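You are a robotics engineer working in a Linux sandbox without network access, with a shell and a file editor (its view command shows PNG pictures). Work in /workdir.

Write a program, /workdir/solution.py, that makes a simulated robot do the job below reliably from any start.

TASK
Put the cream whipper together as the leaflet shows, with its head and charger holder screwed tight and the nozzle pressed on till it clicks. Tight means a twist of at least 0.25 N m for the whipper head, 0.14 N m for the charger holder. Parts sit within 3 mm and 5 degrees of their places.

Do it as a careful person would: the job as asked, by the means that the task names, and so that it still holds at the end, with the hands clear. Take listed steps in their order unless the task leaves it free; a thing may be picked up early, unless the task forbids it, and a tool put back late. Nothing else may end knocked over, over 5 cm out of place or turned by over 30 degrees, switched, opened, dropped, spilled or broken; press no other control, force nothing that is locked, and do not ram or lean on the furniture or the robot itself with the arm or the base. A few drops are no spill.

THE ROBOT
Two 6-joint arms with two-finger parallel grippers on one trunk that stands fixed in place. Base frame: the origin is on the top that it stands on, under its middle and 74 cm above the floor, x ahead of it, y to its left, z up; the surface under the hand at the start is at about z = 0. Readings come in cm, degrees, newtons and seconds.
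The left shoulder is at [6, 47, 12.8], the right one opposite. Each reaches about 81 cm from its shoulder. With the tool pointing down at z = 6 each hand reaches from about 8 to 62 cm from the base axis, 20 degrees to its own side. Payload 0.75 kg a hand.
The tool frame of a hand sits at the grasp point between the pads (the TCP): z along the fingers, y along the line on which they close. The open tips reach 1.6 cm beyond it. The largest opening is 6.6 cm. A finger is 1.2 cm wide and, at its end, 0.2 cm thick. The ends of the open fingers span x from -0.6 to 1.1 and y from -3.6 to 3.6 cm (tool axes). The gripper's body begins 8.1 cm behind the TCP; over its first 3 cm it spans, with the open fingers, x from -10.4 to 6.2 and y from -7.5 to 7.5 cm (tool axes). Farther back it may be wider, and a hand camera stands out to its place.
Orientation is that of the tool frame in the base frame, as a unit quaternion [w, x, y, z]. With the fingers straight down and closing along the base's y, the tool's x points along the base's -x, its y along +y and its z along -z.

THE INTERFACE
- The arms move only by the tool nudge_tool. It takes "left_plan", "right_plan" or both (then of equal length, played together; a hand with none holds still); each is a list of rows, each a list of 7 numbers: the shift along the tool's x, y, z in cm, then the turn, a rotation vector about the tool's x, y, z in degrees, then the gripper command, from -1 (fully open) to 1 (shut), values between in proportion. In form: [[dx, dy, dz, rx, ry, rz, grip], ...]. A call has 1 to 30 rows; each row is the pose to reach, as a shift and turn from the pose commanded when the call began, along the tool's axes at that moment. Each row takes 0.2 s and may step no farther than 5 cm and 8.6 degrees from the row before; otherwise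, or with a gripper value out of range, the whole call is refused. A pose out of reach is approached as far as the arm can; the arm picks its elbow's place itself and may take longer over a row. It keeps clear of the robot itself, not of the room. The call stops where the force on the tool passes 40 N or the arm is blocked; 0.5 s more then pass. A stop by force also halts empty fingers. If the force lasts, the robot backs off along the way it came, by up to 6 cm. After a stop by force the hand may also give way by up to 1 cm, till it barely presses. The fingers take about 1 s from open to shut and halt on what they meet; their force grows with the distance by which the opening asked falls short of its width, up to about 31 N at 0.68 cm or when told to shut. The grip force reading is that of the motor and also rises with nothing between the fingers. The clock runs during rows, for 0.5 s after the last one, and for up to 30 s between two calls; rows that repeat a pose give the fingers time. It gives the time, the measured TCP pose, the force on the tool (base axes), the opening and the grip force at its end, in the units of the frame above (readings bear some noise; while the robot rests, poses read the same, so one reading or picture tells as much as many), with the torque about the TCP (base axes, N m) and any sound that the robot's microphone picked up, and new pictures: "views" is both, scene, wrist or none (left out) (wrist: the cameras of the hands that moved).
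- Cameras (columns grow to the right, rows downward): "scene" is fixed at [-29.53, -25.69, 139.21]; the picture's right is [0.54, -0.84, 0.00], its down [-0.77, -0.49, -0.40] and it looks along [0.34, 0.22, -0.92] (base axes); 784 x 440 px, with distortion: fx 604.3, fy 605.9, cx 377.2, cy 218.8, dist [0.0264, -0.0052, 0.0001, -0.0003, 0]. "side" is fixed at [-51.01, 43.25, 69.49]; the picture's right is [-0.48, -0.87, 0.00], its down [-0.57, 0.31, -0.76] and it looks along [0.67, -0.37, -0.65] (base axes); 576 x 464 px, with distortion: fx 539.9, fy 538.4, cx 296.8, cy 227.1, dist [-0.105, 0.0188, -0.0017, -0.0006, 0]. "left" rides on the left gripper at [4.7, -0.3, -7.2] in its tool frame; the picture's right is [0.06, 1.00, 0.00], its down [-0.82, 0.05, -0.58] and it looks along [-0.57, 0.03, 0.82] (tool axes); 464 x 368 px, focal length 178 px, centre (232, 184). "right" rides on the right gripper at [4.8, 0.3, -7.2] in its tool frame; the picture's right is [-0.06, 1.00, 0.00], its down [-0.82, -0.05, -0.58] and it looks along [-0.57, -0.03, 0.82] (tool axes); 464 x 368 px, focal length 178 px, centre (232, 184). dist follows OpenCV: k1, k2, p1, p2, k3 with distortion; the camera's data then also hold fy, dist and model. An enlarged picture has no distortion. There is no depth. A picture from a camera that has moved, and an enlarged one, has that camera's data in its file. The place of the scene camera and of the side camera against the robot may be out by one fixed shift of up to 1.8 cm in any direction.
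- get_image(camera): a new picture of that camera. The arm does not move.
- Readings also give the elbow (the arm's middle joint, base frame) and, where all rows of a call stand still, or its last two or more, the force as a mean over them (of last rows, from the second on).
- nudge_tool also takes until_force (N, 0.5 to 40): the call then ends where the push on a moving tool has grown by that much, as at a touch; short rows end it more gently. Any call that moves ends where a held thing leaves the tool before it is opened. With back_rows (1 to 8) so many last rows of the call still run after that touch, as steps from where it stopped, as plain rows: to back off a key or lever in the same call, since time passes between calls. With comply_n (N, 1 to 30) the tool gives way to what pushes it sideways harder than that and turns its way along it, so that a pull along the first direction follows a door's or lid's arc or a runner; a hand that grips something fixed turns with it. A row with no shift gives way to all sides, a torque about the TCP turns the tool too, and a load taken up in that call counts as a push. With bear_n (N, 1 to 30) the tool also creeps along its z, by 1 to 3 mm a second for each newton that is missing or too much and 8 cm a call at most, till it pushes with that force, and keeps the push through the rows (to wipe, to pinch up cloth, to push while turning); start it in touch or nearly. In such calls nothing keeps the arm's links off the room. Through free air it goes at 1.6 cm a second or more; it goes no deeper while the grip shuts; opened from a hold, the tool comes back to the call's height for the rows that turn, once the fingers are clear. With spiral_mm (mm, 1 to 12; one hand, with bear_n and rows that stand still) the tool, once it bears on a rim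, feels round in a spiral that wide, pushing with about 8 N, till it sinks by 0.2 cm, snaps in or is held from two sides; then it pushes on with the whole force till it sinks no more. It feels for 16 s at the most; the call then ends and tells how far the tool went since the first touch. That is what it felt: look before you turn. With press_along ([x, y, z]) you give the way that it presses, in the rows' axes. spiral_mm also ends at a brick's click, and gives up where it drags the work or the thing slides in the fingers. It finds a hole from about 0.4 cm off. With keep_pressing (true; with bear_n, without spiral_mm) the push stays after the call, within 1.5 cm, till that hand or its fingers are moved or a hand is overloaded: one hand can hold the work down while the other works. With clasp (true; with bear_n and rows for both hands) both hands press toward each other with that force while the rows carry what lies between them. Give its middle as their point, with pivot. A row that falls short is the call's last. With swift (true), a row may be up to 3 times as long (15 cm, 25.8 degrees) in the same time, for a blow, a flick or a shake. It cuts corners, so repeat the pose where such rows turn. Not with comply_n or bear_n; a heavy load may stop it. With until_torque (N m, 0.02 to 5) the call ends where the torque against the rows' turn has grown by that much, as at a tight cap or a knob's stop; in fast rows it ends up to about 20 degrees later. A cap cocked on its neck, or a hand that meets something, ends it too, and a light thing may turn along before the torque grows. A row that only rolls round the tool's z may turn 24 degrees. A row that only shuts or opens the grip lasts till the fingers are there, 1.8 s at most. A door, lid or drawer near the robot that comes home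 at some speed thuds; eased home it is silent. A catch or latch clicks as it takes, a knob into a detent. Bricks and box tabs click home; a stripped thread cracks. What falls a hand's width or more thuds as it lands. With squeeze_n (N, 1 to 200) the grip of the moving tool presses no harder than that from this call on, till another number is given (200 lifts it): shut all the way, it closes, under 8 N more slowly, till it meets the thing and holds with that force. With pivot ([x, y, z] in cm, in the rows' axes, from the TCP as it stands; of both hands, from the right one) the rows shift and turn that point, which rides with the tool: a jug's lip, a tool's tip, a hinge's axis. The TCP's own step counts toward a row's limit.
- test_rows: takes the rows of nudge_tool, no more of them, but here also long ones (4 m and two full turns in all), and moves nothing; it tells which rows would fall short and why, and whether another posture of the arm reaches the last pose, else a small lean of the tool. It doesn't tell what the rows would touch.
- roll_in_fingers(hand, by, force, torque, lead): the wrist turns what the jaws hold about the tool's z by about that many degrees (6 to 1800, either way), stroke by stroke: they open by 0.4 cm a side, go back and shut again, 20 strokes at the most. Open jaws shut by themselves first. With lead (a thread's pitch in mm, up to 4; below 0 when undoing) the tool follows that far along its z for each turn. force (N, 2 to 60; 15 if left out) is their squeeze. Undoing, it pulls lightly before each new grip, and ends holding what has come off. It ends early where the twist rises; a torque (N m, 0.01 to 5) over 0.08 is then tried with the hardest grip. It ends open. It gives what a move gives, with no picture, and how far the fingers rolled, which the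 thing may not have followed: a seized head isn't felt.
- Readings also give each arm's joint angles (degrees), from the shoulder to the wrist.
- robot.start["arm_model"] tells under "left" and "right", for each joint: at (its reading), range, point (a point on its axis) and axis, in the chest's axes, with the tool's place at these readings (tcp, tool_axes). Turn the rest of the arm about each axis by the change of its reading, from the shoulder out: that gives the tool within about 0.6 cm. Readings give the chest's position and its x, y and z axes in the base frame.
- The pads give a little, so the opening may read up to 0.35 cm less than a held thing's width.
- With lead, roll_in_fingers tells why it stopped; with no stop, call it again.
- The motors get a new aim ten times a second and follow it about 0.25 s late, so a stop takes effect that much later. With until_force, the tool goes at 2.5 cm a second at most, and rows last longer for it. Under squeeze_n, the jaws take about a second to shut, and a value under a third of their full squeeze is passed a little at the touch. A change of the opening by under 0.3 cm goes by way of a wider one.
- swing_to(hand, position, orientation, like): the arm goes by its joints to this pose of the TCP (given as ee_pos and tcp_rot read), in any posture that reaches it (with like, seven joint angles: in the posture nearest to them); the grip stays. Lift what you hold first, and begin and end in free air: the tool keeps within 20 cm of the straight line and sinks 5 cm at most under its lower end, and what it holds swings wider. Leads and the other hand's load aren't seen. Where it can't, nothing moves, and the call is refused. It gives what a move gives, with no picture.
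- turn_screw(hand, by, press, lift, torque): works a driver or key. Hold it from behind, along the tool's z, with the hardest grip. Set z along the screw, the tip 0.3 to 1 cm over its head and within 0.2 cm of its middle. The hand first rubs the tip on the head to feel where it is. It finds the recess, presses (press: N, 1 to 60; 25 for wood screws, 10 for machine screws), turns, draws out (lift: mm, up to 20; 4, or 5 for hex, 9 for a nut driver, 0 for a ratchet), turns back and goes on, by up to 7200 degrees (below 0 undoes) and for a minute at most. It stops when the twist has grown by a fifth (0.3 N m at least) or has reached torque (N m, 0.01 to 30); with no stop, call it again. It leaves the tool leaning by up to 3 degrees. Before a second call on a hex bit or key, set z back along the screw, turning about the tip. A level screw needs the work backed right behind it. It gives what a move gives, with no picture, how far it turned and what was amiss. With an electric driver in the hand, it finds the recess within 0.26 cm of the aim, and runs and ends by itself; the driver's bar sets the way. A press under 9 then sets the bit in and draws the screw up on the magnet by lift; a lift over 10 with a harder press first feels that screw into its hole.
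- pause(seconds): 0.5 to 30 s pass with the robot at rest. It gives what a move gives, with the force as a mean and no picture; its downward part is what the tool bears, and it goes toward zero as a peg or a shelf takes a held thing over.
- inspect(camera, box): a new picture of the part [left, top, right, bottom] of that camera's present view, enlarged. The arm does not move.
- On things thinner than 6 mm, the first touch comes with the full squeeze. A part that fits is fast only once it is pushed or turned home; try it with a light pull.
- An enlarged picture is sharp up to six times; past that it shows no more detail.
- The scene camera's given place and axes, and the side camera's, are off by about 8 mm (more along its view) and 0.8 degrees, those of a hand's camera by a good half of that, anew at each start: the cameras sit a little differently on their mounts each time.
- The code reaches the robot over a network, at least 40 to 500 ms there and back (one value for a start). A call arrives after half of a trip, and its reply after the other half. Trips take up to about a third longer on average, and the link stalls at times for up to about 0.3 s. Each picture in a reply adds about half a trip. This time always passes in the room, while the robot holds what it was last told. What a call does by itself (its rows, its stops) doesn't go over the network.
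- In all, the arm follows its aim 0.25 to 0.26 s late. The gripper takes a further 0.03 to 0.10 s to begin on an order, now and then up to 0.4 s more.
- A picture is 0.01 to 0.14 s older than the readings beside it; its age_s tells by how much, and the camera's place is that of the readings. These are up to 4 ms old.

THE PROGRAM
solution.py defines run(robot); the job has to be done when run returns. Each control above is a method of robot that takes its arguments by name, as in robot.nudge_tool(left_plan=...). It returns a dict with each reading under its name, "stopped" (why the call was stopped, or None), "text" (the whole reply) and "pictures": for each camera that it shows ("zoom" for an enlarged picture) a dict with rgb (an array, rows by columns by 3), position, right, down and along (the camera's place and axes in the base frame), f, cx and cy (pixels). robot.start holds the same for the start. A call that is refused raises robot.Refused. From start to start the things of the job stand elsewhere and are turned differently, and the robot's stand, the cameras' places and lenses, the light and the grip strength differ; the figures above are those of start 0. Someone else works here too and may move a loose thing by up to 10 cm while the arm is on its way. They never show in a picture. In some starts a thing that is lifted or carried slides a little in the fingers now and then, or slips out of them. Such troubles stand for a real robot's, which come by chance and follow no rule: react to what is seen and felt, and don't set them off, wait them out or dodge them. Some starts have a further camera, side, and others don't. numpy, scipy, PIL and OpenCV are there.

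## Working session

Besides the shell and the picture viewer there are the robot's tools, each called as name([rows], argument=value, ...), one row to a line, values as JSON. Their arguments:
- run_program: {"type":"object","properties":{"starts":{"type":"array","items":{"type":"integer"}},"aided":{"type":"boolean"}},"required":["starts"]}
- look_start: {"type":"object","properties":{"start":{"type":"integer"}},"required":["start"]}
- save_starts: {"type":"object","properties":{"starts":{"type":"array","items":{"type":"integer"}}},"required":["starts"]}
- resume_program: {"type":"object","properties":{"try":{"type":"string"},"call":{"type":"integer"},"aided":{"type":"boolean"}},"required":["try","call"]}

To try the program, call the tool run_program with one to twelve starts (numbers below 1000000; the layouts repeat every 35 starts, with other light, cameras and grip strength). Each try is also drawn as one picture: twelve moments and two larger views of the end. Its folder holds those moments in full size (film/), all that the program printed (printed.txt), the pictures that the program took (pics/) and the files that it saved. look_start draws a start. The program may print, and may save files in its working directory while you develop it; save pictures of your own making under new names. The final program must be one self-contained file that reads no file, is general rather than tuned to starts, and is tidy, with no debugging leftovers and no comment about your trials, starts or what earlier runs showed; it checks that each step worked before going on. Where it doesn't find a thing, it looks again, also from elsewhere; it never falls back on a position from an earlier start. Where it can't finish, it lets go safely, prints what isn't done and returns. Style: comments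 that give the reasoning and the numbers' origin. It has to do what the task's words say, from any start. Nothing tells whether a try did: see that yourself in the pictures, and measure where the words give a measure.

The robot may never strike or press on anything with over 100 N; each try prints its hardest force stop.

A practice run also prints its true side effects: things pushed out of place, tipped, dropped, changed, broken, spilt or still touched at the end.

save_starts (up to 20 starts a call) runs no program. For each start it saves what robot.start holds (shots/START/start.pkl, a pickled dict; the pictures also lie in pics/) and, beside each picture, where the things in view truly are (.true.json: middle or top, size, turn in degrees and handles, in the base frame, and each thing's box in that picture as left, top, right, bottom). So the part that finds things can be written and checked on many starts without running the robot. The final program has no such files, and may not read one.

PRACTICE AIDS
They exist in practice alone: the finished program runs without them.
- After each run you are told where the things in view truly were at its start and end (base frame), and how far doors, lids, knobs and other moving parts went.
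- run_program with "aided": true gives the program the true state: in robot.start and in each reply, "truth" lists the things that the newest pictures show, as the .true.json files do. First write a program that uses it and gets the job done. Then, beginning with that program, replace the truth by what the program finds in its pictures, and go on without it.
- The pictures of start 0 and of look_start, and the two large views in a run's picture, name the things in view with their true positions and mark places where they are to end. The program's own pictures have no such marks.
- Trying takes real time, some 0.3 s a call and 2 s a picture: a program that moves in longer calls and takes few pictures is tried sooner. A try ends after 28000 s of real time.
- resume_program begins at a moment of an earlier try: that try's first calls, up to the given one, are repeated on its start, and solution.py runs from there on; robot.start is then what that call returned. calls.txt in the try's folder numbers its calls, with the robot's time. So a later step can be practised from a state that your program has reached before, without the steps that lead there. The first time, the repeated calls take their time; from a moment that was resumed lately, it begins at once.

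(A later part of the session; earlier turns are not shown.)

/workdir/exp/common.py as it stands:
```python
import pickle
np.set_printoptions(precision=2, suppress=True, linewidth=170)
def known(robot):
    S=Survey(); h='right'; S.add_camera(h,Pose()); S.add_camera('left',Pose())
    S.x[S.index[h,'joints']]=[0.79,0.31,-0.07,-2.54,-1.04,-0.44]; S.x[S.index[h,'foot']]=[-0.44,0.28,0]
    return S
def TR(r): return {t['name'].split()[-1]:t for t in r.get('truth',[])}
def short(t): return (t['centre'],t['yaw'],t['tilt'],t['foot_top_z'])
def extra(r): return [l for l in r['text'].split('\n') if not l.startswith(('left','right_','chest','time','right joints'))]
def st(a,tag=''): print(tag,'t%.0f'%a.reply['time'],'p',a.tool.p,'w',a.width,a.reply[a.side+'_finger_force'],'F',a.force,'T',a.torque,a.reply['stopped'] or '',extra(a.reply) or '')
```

```bash
cd /workdir && ls && cat mk.sh && wc -l src/*.py exp/*.py && cat src/a_math.py src/b_vision.py
```

```text
cal6.pkl
dv.py
exp
mk.sh
mont.py
pics
runs
shots
solution.py
src
start0
t1.py
t10.py
t11.py
t12.py
t13.py
t14.py
t15.py
t2.py
t3.py
t4.py
t5.py
t6.py
t7.py
t8.py
t9.py
tr.py
v
#!/bin/bash
cd /workdir
if [ $# -gt 0 ]; then cat src/[a-k]_*.py exp/common.py "$@" > solution.py; else cat src/[a-z]_*.py > solution.py; fi
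   86 src/a_math.py
  280 src/b_vision.py
   65 src/c_parts.py
   47 src/d_kin.py
  116 src/e_survey.py
  122 src/f_arm.py
   35 exp/base0.py
   17 exp/c1.py
   10 exp/common.py
   17 exp/e1.py
   35 exp/e2.py
   20 exp/e3.py
   19 exp/eyes0.py
   28 exp/m1.py
   13 exp/m2.py
   12 exp/m3.py
   37 exp/m4.py
   30 exp/m5.py
   26 exp/m6.py
   25 exp/m7.py
   19 exp/x_exp.py
 1059 total
import cv2
import numpy as np
from scipy import ndimage
from scipy.linalg import block_diag
from scipy.optimize import least_squares
from scipy.spatial import ConvexHull
from scipy.spatial.transform import Rotation

UP = np.array([0.0, 0.0, 1.0])


# ---------------------------------------------------------------- poses (cm, degrees)

def vec(*v):
    return np.array(v, float)


def unit(v):
    return v / np.maximum(np.linalg.norm(v, axis=-1, keepdims=True), 1e-9)


def norm(v):
    return float(np.linalg.norm(v))


def turn(v):
    """Rotation matrix of a rotation vector in degrees."""
    return cv2.Rodrigues(np.radians(np.asarray(v, float)))[0]


def turn_of(R):
    return np.degrees(cv2.Rodrigues(R)[0].ravel())


def spin(angle):
    return turn([0, 0, angle])


def pitch(angle):
    return turn([0, angle, 0])


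def between(a, b):
    """The shortest rotation that takes direction a to direction b."""
    axis = np.cross(unit(a), unit(b))
    return turn(unit(axis) * np.degrees(np.arctan2(norm(axis), unit(a) @ unit(b))))


def angle_between(a, b):
    return float(np.degrees(np.arccos(np.clip(unit(a) @ unit(b), -1, 1))))


def bearing(v):
    return float(np.degrees(np.arctan2(v[1], v[0])))


def wrap(angle, period=360.0):
    return (angle + period / 2) % period - period / 2


class Pose:
    """A rigid placement; a @ b chains two of them, a(points) maps points."""

    def __init__(self, p=(0, 0, 0), R=np.eye(3)):
        self.p, self.R = np.array(p, float), np.array(R, float)

    def __matmul__(self, other):
        return Pose(self(other.p), self.R @ other.R)

    def __call__(self, points):
        return np.asarray(points, float) @ self.R.T + self.p

    def inv(self):
        return Pose(-self.R.T @ self.p, self.R.T)

    def moved(self, shift, rotation=(0, 0, 0)):
        """Shifted and turned about its own origin, both given in the outer axes."""
        return Pose(self.p + shift, turn(rotation) @ self.R)

    @property
    def axis(self):
        return self.R[:, 2]

    @property
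    def yaw(self):
        return bearing(self.R[:, 0])


# ---------------------------------------------------------------- pictures and outlines

class View:
    """A picture and its camera. Edges are sought in two channels: brightness and warmth (red against blue)."""

    def __init__(self, picture, pose=None):
        self.rgb = picture["rgb"]
        self.h, self.w = self.rgb.shape[:2]
        axes = np.c_[picture["right"], picture["down"], picture["along"]]
        self.given = Pose(picture["position"], Rotation.from_matrix(axes).as_matrix())
        self.pose = pose or self.given
        self.f = vec(picture["f"], picture.get("fy", picture["f"]))
        self.centre = vec(picture["cx"], picture["cy"]) - 0.5  # array indices name pixel centres
        self.k = list(picture.get("dist", (0, 0)))[:2]
        self.covers = []  # (shape, pose) of what is known to stand in the way, such as the fingers
        self._slopes = {}

    def pixels(self, points):
        q = self.pose.inv()(points)
        xy = q[..., :2] / np.maximum(q[..., 2:], 0.5)
        r2 = np.minimum((xy ** 2).sum(-1, keepdims=True), 1.0)
        return self.centre + self.f * xy * (1 + self.k[0] * r2 + self.k[1] * r2 ** 2)

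    def rays(self, pixels):
        xy = raw = (np.asarray(pixels, float) - self.centre) / self.f
        for _ in range(4 if any(self.k) else 0):
            r2 = (xy ** 2).sum(-1, keepdims=True)
            xy = raw / (1 + self.k[0] * r2 + self.k[1] * r2 ** 2)
        return np.concatenate([xy, np.ones_like(xy[..., :1])], -1) @ self.pose.R.T

    def on_level(self, pixels, z):
        """Where the pixels' rays meet the level plane at height z."""
        d = self.rays(pixels)
        return self.pose.p + d * ((z - self.pose.p[2]) / np.minimum(d[..., 2], -1e-3))[..., None]

    def scale(self, point):
        """Pixels per cm at a point."""
        return self.f[0] / max((point - self.pose.p) @ self.pose.axis, 1.0)

    def inside(self, uv, margin=2):
        return ((uv[..., 0] > margin) & (uv[..., 0] < self.w - 1 - margin)
                & (uv[..., 1] > margin) & (uv[..., 1] < self.h - 1 - margin))

    def slopes(self, blur):
        """Gradients (brightness u, v, warmth u, v), scaled so that a step reads as its relative height."""
        if blur not in self._slopes:
            rgb = self.rgb.astype(np.float32)
            grey = cv2.GaussianBlur(rgb.mean(2), (0, 0), blur)
            floor = 0.25 * np.percentile(grey, 75) + 4  # keeps the grain of dark areas from counting
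            warm = cv2.GaussianBlur(rgb[..., 0] - rgb[..., 2], (0, 0), blur) / (grey + floor)
            level = cv2.GaussianBlur(grey, (0, 0), 2 * blur + 1) + floor
            gain = 2.5 * np.hypot(blur, 0.8) / 8
            self._slopes[blur] = gain * np.dstack([
                cv2.Sobel(grey, -1, 1, 0) / level, cv2.Sobel(grey, -1, 0, 1) / level,
                cv2.Sobel(warm, -1, 1, 0), cv2.Sobel(warm, -1, 0, 1)])
        return self._slopes[blur]

    def edge_strength(self, uv, normal, cue, blur):
        """How well pixels uv (n, m, 2) show an edge with these normals (n, 2) and cues (n, 2)."""
        uv = uv.astype(np.float32)
        g = cv2.remap(self.slopes(blur), uv[..., 0], uv[..., 1], cv2.INTER_LINEAR)
        nu, nv = normal[:, :1], normal[:, 1:]
        across = np.stack([g[..., 0] * nu + g[..., 1] * nv, g[..., 2] * nu + g[..., 3] * nv])
        along = np.stack([g[..., 1] * nu - g[..., 0] * nv, g[..., 3] * nu - g[..., 2] * nv])
        w = cue.T[:, :, None]
        signed = (w * across).sum(0) - np.abs((w * along).sum(0))
        either = np.hypot(*across) - np.hypot(*along)
        return np.maximum(np.where(cue.any(1)[:, None], signed, either), 0)


# What changes on crossing an edge outward, as weights on (brightness, warmth).
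ANY, LIGHTER, DARKER = (0, 0), (1, 0), (-1, 0)
FROM_BLUE, TO_BLUE, FROM_GOLD, FROM_WHITE = (0, 0.7), (0, -0.7), (0, -0.8), (-0.6, 1.6)


class Shape:
    """A part as turned solids plus the marked edges that show well in a picture."""

    def __init__(self, solids, rings=(), lines=(), blocks=()):
        # solid: (centre xy, closed profile [(r, z)] running outward, up and back in, cue or None, z range)
        # ring: (centre xy, r, z, cue); line: (start, end, outward, cue); block: (pose, half sizes)
        self.solids = [(vec(*c, 0), np.array(p, float), cue, span) for c, p, cue, span in solids]
        self.rings, self.lines, self.blocks = rings, lines, blocks
        self.round = not lines
        self.height = max([p[:, 1].max() for _, p, _, _ in self.solids], default=0.0)
        self.radius = max([p[:, 0].max() + norm(c) for c, p, _, _ in self.solids], default=1.0)
        self.middle = vec(0, 0, self.height / 2)
        self.sections = []
        for _, profile, _, _ in self.solids:  # cross-sections at 0.2 mm, shaved so that an edge can't hide itself
            both = np.r_[profile, profile[::-1] * (-1, 1)]
            mask = np.zeros((int(self.height * 50) + 10, 400), np.uint8)
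            cv2.fillPoly(mask, [np.int32(np.round(both * 50)) + (200, 5)], 1)
            self.sections.append(cv2.erode(mask, np.ones((3, 3), np.uint8))[:, 200:] > 0)

    def contains(self, q):
        hit = np.zeros(q.shape[:-1], bool)
        for (c, _, _, _), section in zip(self.solids, self.sections):
            i = np.clip(np.round(q[..., 2] * 50).astype(int) + 5, 0, len(section) - 1)
            j = np.minimum(np.round(np.hypot(q[..., 0] - c[0], q[..., 1] - c[1]) * 50).astype(int), 199)
            hit |= section[i, j]
        for pose, half in self.blocks:
            hit |= (np.abs(pose.inv()(q)) < np.array(half) - 0.03).all(-1)
        return hit

    def hides(self, points, eye):
        """Which points (own frame) this shape hides from the eye."""
        d = unit(eye - points)
        reach = np.hypot(self.radius, self.height / 2) + 1.5
        start = np.maximum(((self.middle - points) * d).sum(1) - reach, 0.06)
        t = start[:, None] + 2 * reach * np.linspace(0, 1, 70) ** 1.5
        return self.contains(points[:, None] + t[..., None] * d[:, None]).any(1)

    def outline(self, eye, step):
        """Rows (point, tangent, outward, cue, edge number) of the edges seen from the eye, in the own frame."""
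        rows = []

        def add(points, tangent, outward, cue, number):
            n = len(points)
            rows.append(np.c_[points, np.broadcast_to(tangent, (n, 3)), np.broadcast_to(outward, (n, 3)),
                              np.broadcast_to(cue, (n, 2)), np.full(n, number)])

        def circle(r):
            a = np.linspace(0, 2 * np.pi, max(10, int(2 * np.pi * r / step)), endpoint=False)
            return np.c_[np.cos(a), np.sin(a), 0 * a], np.c_[-np.sin(a), np.cos(a), 0 * a]

        def spaced(a, b):
            n = max(1, int(round(norm(b - a) / step)))
            return a + (b - a) * ((np.arange(n) + 0.5) / n)[:, None]

        for number, (c, r, z, cue) in enumerate(self.rings):
            radial, tangent = circle(r)
            add(vec(*c, z) + r * radial, tangent, radial, cue, number)
        for number, (a, b, outward, cue) in enumerate(self.lines, 50):
            add(spaced(a, b), unit(b - a), outward, cue, number)
        for index, (c, profile, cue, span) in enumerate(self.solids):
            if cue is None:
                continue
            e = eye - c
            rho, phi = max(np.hypot(e[0], e[1]), 1e-6), np.arctan2(e[1], e[0])
            normals = unit(np.diff(profile, axis=0))[:, ::-1] * (1, -1)
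            for i, ((r, z), (nr, nz)) in enumerate(zip(profile, normals)):
                r2, z2 = profile[i + 1]
                number = 100 * (index + 1) + i
                if i and r > 0 and span[0] <= z <= span[1]:  # a corner is outline where one of its faces turns away
                    radial, tangent = circle(r)
                    mr, mz = normals[i - 1]
                    lean = radial @ e - r
                    keep = (mr * lean + mz * (e[2] - z)) * (nr * lean + nz * (e[2] - z)) < 0
                    if mr * nz - mz * nr > 0 and keep.any():
                        add((c + z * UP + r * radial)[keep], tangent[keep],
                            ((nr + mr) * radial + (nz + mz) * UP)[keep], cue, number)
                cosine = (nr * r + nz * (z - e[2])) / (nr * rho) if nr > 0.05 else 2
                if abs(cosine) < 1 and span[0] <= min(z, z2) and max(z, z2) <= span[1]:
                    for a in (phi + np.arccos(cosine), phi - np.arccos(cosine)):  # the two grazing lines of a cone
                        radial = vec(np.cos(a), np.sin(a), 0)
                        p, q = c + r * radial + z * UP, c + r2 * radial + z2 * UP
                        add(spaced(p, q), unit(q - p), nr * radial + nz * UP, cue, number + 50)
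        rows = np.concatenate(rows) if rows else np.zeros((0, 12))
        return rows[~self.hides(rows[:, :3], eye)]


class Outline:
    """The edges of a placed shape that a view should show."""

    def __init__(self, view, shape, pose, others=(), spacing=4.0, clip=True):
        step = np.clip(spacing / view.scale(pose(shape.middle)), 0.06, 0.7)
        rows = shape.outline(pose.inv()(view.pose.p), step)
        self.total = max(len(rows), 1)
        points = pose(rows[:, :3])
        keep = (points - view.pose.p) @ view.pose.axis > 1
        for other, place in [*others, *view.covers]:
            keep &= ~other.hides(place.inv()(points), place.inv()(view.pose.p))
        uv = view.pixels(points)
        if clip:
            keep &= view.inside(uv)
        rows, self.points, self.uv = rows[keep], points[keep], uv[keep]
        self.local, self.cue, self.number = rows[:, :3], rows[:, 9:11], rows[:, 11].astype(int)
        tangent = view.pixels(self.points + 0.01 * rows[:, 3:6] @ pose.R.T) - self.uv
        outward = view.pixels(self.points + 0.01 * rows[:, 6:9] @ pose.R.T) - self.uv
        normal = unit(tangent[:, ::-1] * (1, -1))
        self.normal = normal * np.where((normal * outward).sum(1) < 0, -1, 1)[:, None]
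        self.view = view

    def __len__(self):
        return len(self.uv)

    def offsets(self, reach):
        """For each point the distance (px, outward) to the likeliest edge within reach, and the trust in it."""
        blur = 0.8 if reach < 5 else 1.5
        t = np.arange(-1.5 * reach - 1, 1.5 * reach + 1.01, 0.5)
        s = self.view.edge_strength(self.uv[:, None] + t[:, None] * self.normal[:, None], self.normal, self.cue, blur)
        peak = np.zeros(s.shape, bool)
        peak[:, 1:-1] = (s[:, 1:-1] >= s[:, :-2]) & (s[:, 1:-1] > s[:, 2:])
        merit = peak * s ** 2 / (s ** 2 + 0.12 ** 2)
        best = np.clip((merit * np.exp(-0.5 * (t / reach) ** 2)).argmax(1), 2, len(t) - 3)
        n = np.arange(len(s))
        left, mid, right = s[n, best - 2], s[n, best], s[n, best + 2]
        shift = np.clip(0.5 * (right - left) / np.maximum(2 * mid - left - right, 1e-6), -0.5, 0.5)
        return t[best] + shift, merit[n, best]

    def best_shift(self, reach, blur=1.5):
        """The shift in the picture (px) that lays the outline best on edges, and its merit (0 to 1)."""
        axis = np.arange(-reach, reach + 0.01, max(blur, reach / 45))
        shifts = np.stack(np.meshgrid(axis, axis), -1).reshape(-1, 2)
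        pick = slice(None, None, max(1, len(self) // 120))
        s = self.view.edge_strength(self.uv[pick, None] + shifts, self.normal[pick], self.cue[pick], blur)
        merit = (s / (s + 0.1)).mean(0) * (1 - 0.1 * (shifts ** 2).sum(1) / reach ** 2)
        return shifts[merit.argmax()], float(merit.max())

    def sensitivity(self, origin):
        """Outward pixel motion per cm of shift and per degree of turn about the origin (n, 6)."""
        d = np.stack([((self.view.pixels(self.points + 0.01 * e) - self.uv) * self.normal).sum(1) / 0.01
                      for e in np.eye(3)], 1)
        return np.c_[d, np.radians(np.cross(self.points - origin, d))]


def fit(view, shape, pose, loose, reach=0.0, others=(), origin=None, depths=(0,)):
    """Lay a shape on the picture's edges, starting from a guess.

    loose: how far the guess may be out (shifts in cm, then turns in degrees about the origin, in the outer axes).
    reach: pixels within which the outline is first sought as a whole, at each of the depths (cm farther away).
    """
    origin = shape.middle if origin is None else origin
    loose = np.asarray(loose, float)
    outline = Outline(view, shape, pose, others)
    if len(outline) < 8:
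        return Fit(view, shape, pose, outline)
    moved, best = np.zeros(6), -1
    for depth in depths if reach else ():
        away = depth * unit(pose(origin) - view.pose.p)
        outline = Outline(view, shape, pose.moved(away), others)
        shift, merit = outline.best_shift(reach, 1.5 if view.scale(pose.p) * shape.radius > 15 else 0.8)
        if merit > best:
            J = outline.sensitivity(pose(origin))[:, :3]
            across = np.linalg.solve(J.T @ J + np.diag(loose[:3] ** -2.0) * 10, J.T @ (outline.normal @ shift))
            moved[:3], best = away + across, merit
    pose = pose.moved(moved[:3])
    widest = np.clip(0.17 * view.scale(pose.p), 2.0, 8.0)
    for window in np.geomspace(widest, 1.5, 6):
        outline = Outline(view, shape, pose, others, spacing=np.clip(view.scale(pose.p) / 8, 1.5, 4))
        if len(outline) < 8:
            break
        gaps, trust = outline.offsets(window)
        J = outline.sensitivity(pose(origin))
        step = np.zeros(6)
        for _ in range(3):
            w = trust / (1 + ((gaps - J @ step) / (window / 2)) ** 2) * min(1, 60 / len(gaps)) / (window / 3) ** 2
            step = np.linalg.solve(J.T @ (w[:, None] * J) + np.diag(loose ** -2), J.T @ (w * gaps) - moved / loose ** 2)
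        moved += step
        centre = pose(origin)
        pose = Pose(centre + step[:3], turn(step[3:]) @ pose.R) @ Pose(-origin)
    return Fit(view, shape, pose, Outline(view, shape, pose, others, spacing=np.clip(view.scale(pose.p) / 8, 1.5, 4)))


class Fit:
    """A fitted pose; merit is the share of its visible outline that lies on an edge, shown the share that is visible."""

    def __init__(self, view, shape, pose, outline):
        self.view, self.shape, self.pose, self.outline = view, shape, pose, outline
        self.shown, self.merit = len(outline) / outline.total, 0.0
        if len(outline) >= 8:
            slack = 0.6 + 0.02 * view.scale(pose.p)  # the models are good to about 0.2 mm
            self.gaps, trust = outline.offsets(1.5 * slack)
            self.trust = trust / (1 + (self.gaps / slack) ** 4)
            self.merit = float(self.trust.mean())

    def evidence(self):
        """(S, b): the edges say S @ move = b for a small move of the shape about its middle, in units of the error."""
        middle = self.pose(self.shape.middle)
        scale = self.view.scale(middle)
        bias = 0.012 + 0.2 / scale  # cm by which an edge may be misplaced all round
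        w = np.sqrt(self.trust * min(1, 30 / len(self.trust))) / (bias * scale)
        Q, S = np.linalg.qr(self.outline.sensitivity(middle) * w[:, None])
        ray = middle - self.view.pose.p
        doubt = np.diag([0.04 ** 2] * 3 + [(0.1 + np.degrees(bias / max(self.shape.height, self.shape.radius))) ** 2] * 3)
        doubt[:3, :3] += np.outer(ray, ray) * (0.003 + bias / self.shape.radius) ** 2  # size tells depth only roughly
        white = np.linalg.inv(np.linalg.cholesky(np.eye(6) + S @ doubt @ S.T))
        return white @ S, white @ Q.T @ (w * self.gaps)
```

```bash
cd /workdir && cat src/c_parts.py src/d_kin.py src/e_survey.py
```

```text
# ---------------------------------------------------------------- the parts (cm; measured in enlarged pictures)

MID = (0, 0)
ALL = (-1, 99)
HEAD_TOP, INLET_TOP, STEM_TOP = 2.9, 4.4, 4.13
INLET, STEM = (1.37, 0), (-1.76, 0)


def lever():
    pose = Pose((-1.0, 2.85, 3.85), turn([17, 0, 0]))
    half = vec(0.58, 1.45, 0.16)
    corners = [pose(half * s) for s in ((-1, -1, 1), (1, -1, 1), (1, 1, 1), (-1, 1, 1))]
    lines = [(a, b, np.cross(b - a, pose.axis), LIGHTER) for a, b in zip(corners, corners[1:] + corners[:1])]
    return dict(lines=lines, blocks=[(pose, half)])


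BOTTLE = Shape([(MID, [(0, 0), (3.12, 0), (3.12, 0.95), (3.05, 1.0), (3.05, 9.7), (2.93, 10.25), (2.35, 11.6),
                       (2.35, 13.4), (2.14, 13.4), (2.14, 2), (0, 2)], ANY, (5, 11))],
               [(MID, 2.14, 13.4, LIGHTER), (MID, 2.34, 13.4, DARKER), (MID, 3.12, 0.02, LIGHTER), (MID, 3.05, 1.01, DARKER)])
GASKET = Shape([(MID, [(1.62, 0), (1.85, 0), (2.05, 0.4), (2.05, 0.66), (2.35, 0.66), (2.35, 1.06), (2.3, 1.1), (1.57, 1.1), (1.62, 0)],
                 FROM_BLUE, (0.6, 1.2))],
               [(MID, 1.62, 0.02, TO_BLUE)])
HEAD = Shape([(MID, [(0, 0), (2.9, 0), (2.92, HEAD_TOP - 0.16), (2.78, HEAD_TOP), (0, HEAD_TOP)], ANY, ALL),
              (INLET, [(0, 2), (1.04, 2), (1.04, INLET_TOP - 0.1), (0.95, INLET_TOP), (0.7, INLET_TOP), (0.48, INLET_TOP - 0.3), (0.48, 3), (0, 3)], None, ALL),
              (STEM, [(0, 2), (0.43, 2), (0.43, STEM_TOP - 0.15), (0.3, STEM_TOP), (0, STEM_TOP)], None, ALL)],
             [(MID, 2.78, HEAD_TOP, DARKER), (INLET, 0.7, INLET_TOP, LIGHTER), (INLET, 0.95, INLET_TOP, DARKER),
              (INLET, 1.04, 2.98, LIGHTER), (STEM, 0.3, STEM_TOP, DARKER), (STEM, 0.43, 2.98, LIGHTER)], **lever())
CHARGER = Shape([(MID, [(0, 0), (0.4, 0), (0.4, 0.9), (0.87, 1.9), (0.87, 5.6), (0.8, 5.94), (0.62, 6.22), (0.34, 6.41), (0, 6.48)],
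                  FROM_GOLD, ALL)])
HOLDER = Shape([(MID, [(0, 0), (1.44, 0), (1.44, 6.69), (0.95, 7.2), (0, 7.2)], LIGHTER, ALL)],
               [(MID, 0.93, 7.2, DARKER)])
NOZZLE = Shape([(MID, [(0, 0), (0.87, 0), (0.79, 1.0), (0.74, 3.0), (0.46, 4.28), (0.43, 4.4), (0.27, 4.4), (0.27, 3), (0, 3)], FROM_WHITE, (-1, 4.3))],
               [(MID, 0.27, 4.4, LIGHTER), (MID, 0.43, 4.4, DARKER)])


# Tool frame, y counted from a finger's inner face; triangulated from hand pictures at four openings.
TIP, TIP_X = 1.6, 0.33  # the tips end 1.6 cm beyond the TCP; their middle lies a little toward the hand camera
FINGER_EDGES = [((0.79, 0.243, 1.39), (1.28, 1.152, -0.82), (1, 0.5, 0.4)), ((0.82, -0.01, 1.58), (-0.05, -0.01, 1.585), (0, -1, 1)),
                ((-0.263, 0.0, 1.4), (-2.01, 0.497, -2.955), (-1, -1, 0.3))]
FINGER_HULL = np.array([(0.9, -0.05, 1.7), (-0.25, -0.05, 1.7), (0.9, 0.3, 1.7), (1.7, 0.6, -2.5), (1.8, 2.2, -2.5),
                        (2.7, 1.0, -5), (2.7, 3.2, -5), (-2.8, 0.6, -5.4), (2.7, 4.2, -8), (-3.5, 4.2, -8), (-3.5, 0.8, -8)])


class Fingers(Shape):
    """The two fingers at an opening: their edges calibrate the hand camera, their hulls tell what they hide."""

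    def __init__(self, opening, edges=False):
        def placed(points, side):
            return (np.array(points, float) + (0, opening / 2, 0)) * (1, side, 1)

        super().__init__([], lines=[(placed(a, s), placed(b, s), vec(*out) * (1, s, 1), LIGHTER)
                                    for a, b, out in FINGER_EDGES for s in (-1, 1)])
        self.radius, self.middle = opening / 2 + 1, vec(0, 0, 0.5)
        self.hulls = [] if edges else [ConvexHull(placed(FINGER_HULL, s)).equations for s in (-1, 1)]

    def hides(self, points, eye):
        hidden = np.zeros(len(points), bool)
        for faces in self.hulls:  # clip each line of sight against the hull's faces
            far, near = points @ faces[:, :3].T + faces[:, 3], faces[:, :3] @ eye + faces[:, 3]
            t = near / np.where(np.abs(near - far) < 1e-9, 1e-9, near - far)
            enter, leave = np.where(near > far, t, 0).max(1), np.where(near > far, 1, t).min(1)
            hidden |= np.maximum(enter, 0) < np.minimum(leave, 1)
        return hidden


# ---------------------------------------------------------------- arm geometry

# Lengths and joint ranges as in robot.start["arm_model"]. Angles here are: waist, shoulder, elbow, forearm roll,
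# wrist pitch, wrist roll, all right-handed (the left arm's readings mirror the three rolls).
SHOULDER = {"left": vec(6, 47, 12.8), "right": vec(6, -47, 12.8)}
UPPER, FORE, HAND = vec(6, 0, 30), 30.0, 19.97
LOWEST, HIGHEST = vec(-175, -104, 2, -175, -105, -175), vec(175, 70, 178, 175, 126, 175)


def links(side, a):
    """Elbow point, wrist point and tool pose for joint angles a."""
    R = spin(a[0]) @ pitch(a[1])
    elbow = SHOULDER[side] + R @ UPPER
    R = R @ pitch(a[2])
    wrist = elbow + FORE * R[:, 2]
    R = R @ spin(a[3]) @ pitch(a[4]) @ spin(a[5])
    return elbow, wrist, Pose(wrist + HAND * R[:, 2], R)


def joints(side, tool, like):
    """Joint angles (elbow up, wrist most like the given angles) that give this tool pose, or None if too far."""
    w = tool.p - HAND * tool.axis - SHOULDER[side]
    d, upper = norm(w), norm(UPPER)
    if not 8 < d < upper + FORE - 0.01:
        return None
    sight = np.degrees(np.arctan2(np.hypot(w[0], w[1]), w[2]))
    arm = sight - np.degrees(np.arccos((d * d + upper ** 2 - FORE ** 2) / (2 * d * upper)))
    fore = sight + np.degrees(np.arccos((d * d + FORE ** 2 - upper ** 2) / (2 * d * FORE)))
    shoulder = arm - bearing(UPPER[::-2])
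    M = (spin(bearing(w)) @ pitch(fore)).T @ tool.R
    bend = np.degrees(np.arccos(np.clip(M[2, 2], -1, 1)))
    twist = bearing(M[:, 2])
    last = bearing(((spin(twist) @ pitch(bend)).T @ M)[:, 0])
    wrists = [like[3:] + wrap(vec(*wrist) - like[3:]) for wrist in ((twist, bend, last), (twist + 180, -bend, last + 180))]
    wrist = min(wrists, key=lambda v: norm((v - like[3:]) * (1, 2, 0.3)))
    return vec(bearing(w), shoulder, fore - shoulder, *wrist)


def hinges(side, a):
    """A point on each joint's axis and the axis' direction."""
    elbow, wrist, tool = links(side, a)
    across = spin(a[0])[:, 1]
    fore = unit(wrist - elbow)
    points = [SHOULDER[side], SHOULDER[side], elbow, wrist, wrist, wrist]
    return np.array(points), np.array([UP, across, across, fore, turn(fore * a[3]) @ across, tool.axis])


# ---------------------------------------------------------------- calibration

class Survey:
    """One least-squares estimate of the arms' joint offsets, all cameras' mounts and the places of standing things.

    The readings are some degrees off, but constant joint offsets explain nearly all of that. Things of known shape
    that stand upright on the table serve as landmarks: every sighting of one improves the whole estimate.
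    """

    def __init__(self):
        self.x, self.prior, self.sigma = np.zeros(0), np.zeros(0), np.zeros(0)
        self.index, self.mounts, self.sightings = {}, {}, []
        self.cov = np.zeros((0, 0))

    def declare(self, key, value, sigma):
        self.index[key] = np.arange(len(self.x), len(self.x) + len(value))
        self.x, self.prior, self.sigma = np.r_[self.x, value], np.r_[self.prior, value], np.r_[self.sigma, sigma]
        self.cov = block_diag(self.cov, np.diag(np.square(sigma)))

    def __getitem__(self, key):
        return self.x[self.index[key]]

    def add_camera(self, name, mount):
        """mount: the given pose, of a hand camera in its tool's frame. The sigmas are the stated errors."""
        self.mounts[name] = mount
        if name in SHOULDER:
            self.declare(name, np.zeros(6), [0.5, 0.35, 0.6] + [0.4] * 3)
            self.declare((name, "joints"), np.zeros(6), [1.2, 1.2, 1.5, 2.5, 2.5, 2.0])
            self.declare((name, "foot"), np.zeros(3), [0.3, 0.3, 0.1])
        else:
            self.declare(name, np.zeros(6), [1.2] * 3 + [0.6] * 3)

    def add_mark(self, pose, rise=0.003):
        """A new landmark (x, y, z, yaw); rise is how far its height is in doubt."""
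        key = len(self.index)
        self.declare(key, [*pose.p, pose.yaw], [20, 20, rise, 90])
        return key

    def mark(self, key):
        return Pose(self[key][:3], spin(self[key][3]))

    def mount(self, name):
        return self.mounts[name].moved(self[name][:3], self[name][3:])

    def tool(self, side, angles):
        """Where the tool truly is at these joint readings."""
        return links(side, angles + self[side, "joints"])[2].moved(self[side, "foot"])

    def angles(self, side, tool, like):
        """The joint readings at which the tool is truly at this pose, or None."""
        a = joints(side, tool.moved(-self[side, "foot"]), like)
        return None if a is None else a - self[side, "joints"]

    def camera(self, name, angles=None):
        return self.mount(name) if angles is None else self.tool(name, angles) @ self.mount(name)

    def _drift(self, name, angles, point, key):
        """How a landmark moves against a camera (shift at the point, turn) per unit of each unknown."""
        J = np.zeros((6, len(self.x)))

        def hinge(columns, origins, axes):
            J[:, columns] = -np.r_[np.radians(np.cross(axes, point - origins)).T, axes.T]

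        frame = np.eye(3) if angles is None else self.tool(name, angles).R
        J[:3, self.index[name][:3]] = -frame
        hinge(self.index[name][3:], self.camera(name, angles).p, frame.T)
        if angles is not None and key != "fingers":
            hinge(self.index[name, "joints"], *hinges(name, angles + self[name, "joints"]))
            J[:3, self.index[name, "foot"]] = -np.eye(3)
        if key not in ("fingers", None):
            J[[0, 1, 2, 5], self.index[key]] = 1
        return J

    def doubt(self, view, point, key=None):
        """Standard deviation (cm across the line of sight) of where a view should show a landmark's point."""
        J = self._drift(view.name, view.angles, point, key)[:3]
        J = view.pose.R[:, :2].T @ J
        return float(np.sqrt(np.linalg.eigvalsh(J @ self.cov @ J.T)[-1]))

    def add(self, found, key):
        """Record a fit as a sighting of a landmark, or of the camera's own fingers."""
        view = found.view
        S, b = found.evidence()
        self.sightings.append((view.name, view.angles, key, found.shape, view.pose.inv() @ found.pose,
                               S @ block_diag(view.pose.R, view.pose.R), b))

    def _residual(self, name, angles, key, shape, seen, S, b):
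        camera = self.camera(name, angles)
        seen = camera @ seen
        expected = self.tool(name, angles) if key == "fingers" else self.mark(key)
        turned = turn_of(between(seen.axis, expected.axis) if shape.round else expected.R @ seen.R.T)
        S = S @ block_diag(camera.R.T, camera.R.T)
        J = self._drift(name, angles, seen(shape.middle), key)
        if shape.round:
            J[5] = 0
        return S @ np.r_[expected(shape.middle) - seen(shape.middle), turned] - b, S @ J

    def surprise(self, found, key):
        """By how many standard deviations a fit disagrees with all that is known of a landmark."""
        self.add(found, key)
        r, J = self._residual(*self.sightings.pop())
        return float(np.sqrt(r @ np.linalg.solve(np.eye(6) + J @ self.cov @ J.T, r)))

    def solve(self, rounds=3):
        """Gauss-Newton; after the first round, sightings that fit badly lose their weight."""
        for n in range(rounds):
            H, g = np.diag(self.sigma ** -2), (self.prior - self.x) / self.sigma ** 2
            for sighting in self.sightings:
                r, J = self._residual(*sighting)
                w = 1 / (1 + r @ r / 16) if n else 1 / np.sqrt(1 + r @ r / 400)
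                H += w * J.T @ J
                g -= w * J.T @ r
            self.cov = np.linalg.inv(H)
            self.x = self.x + self.cov @ g
```

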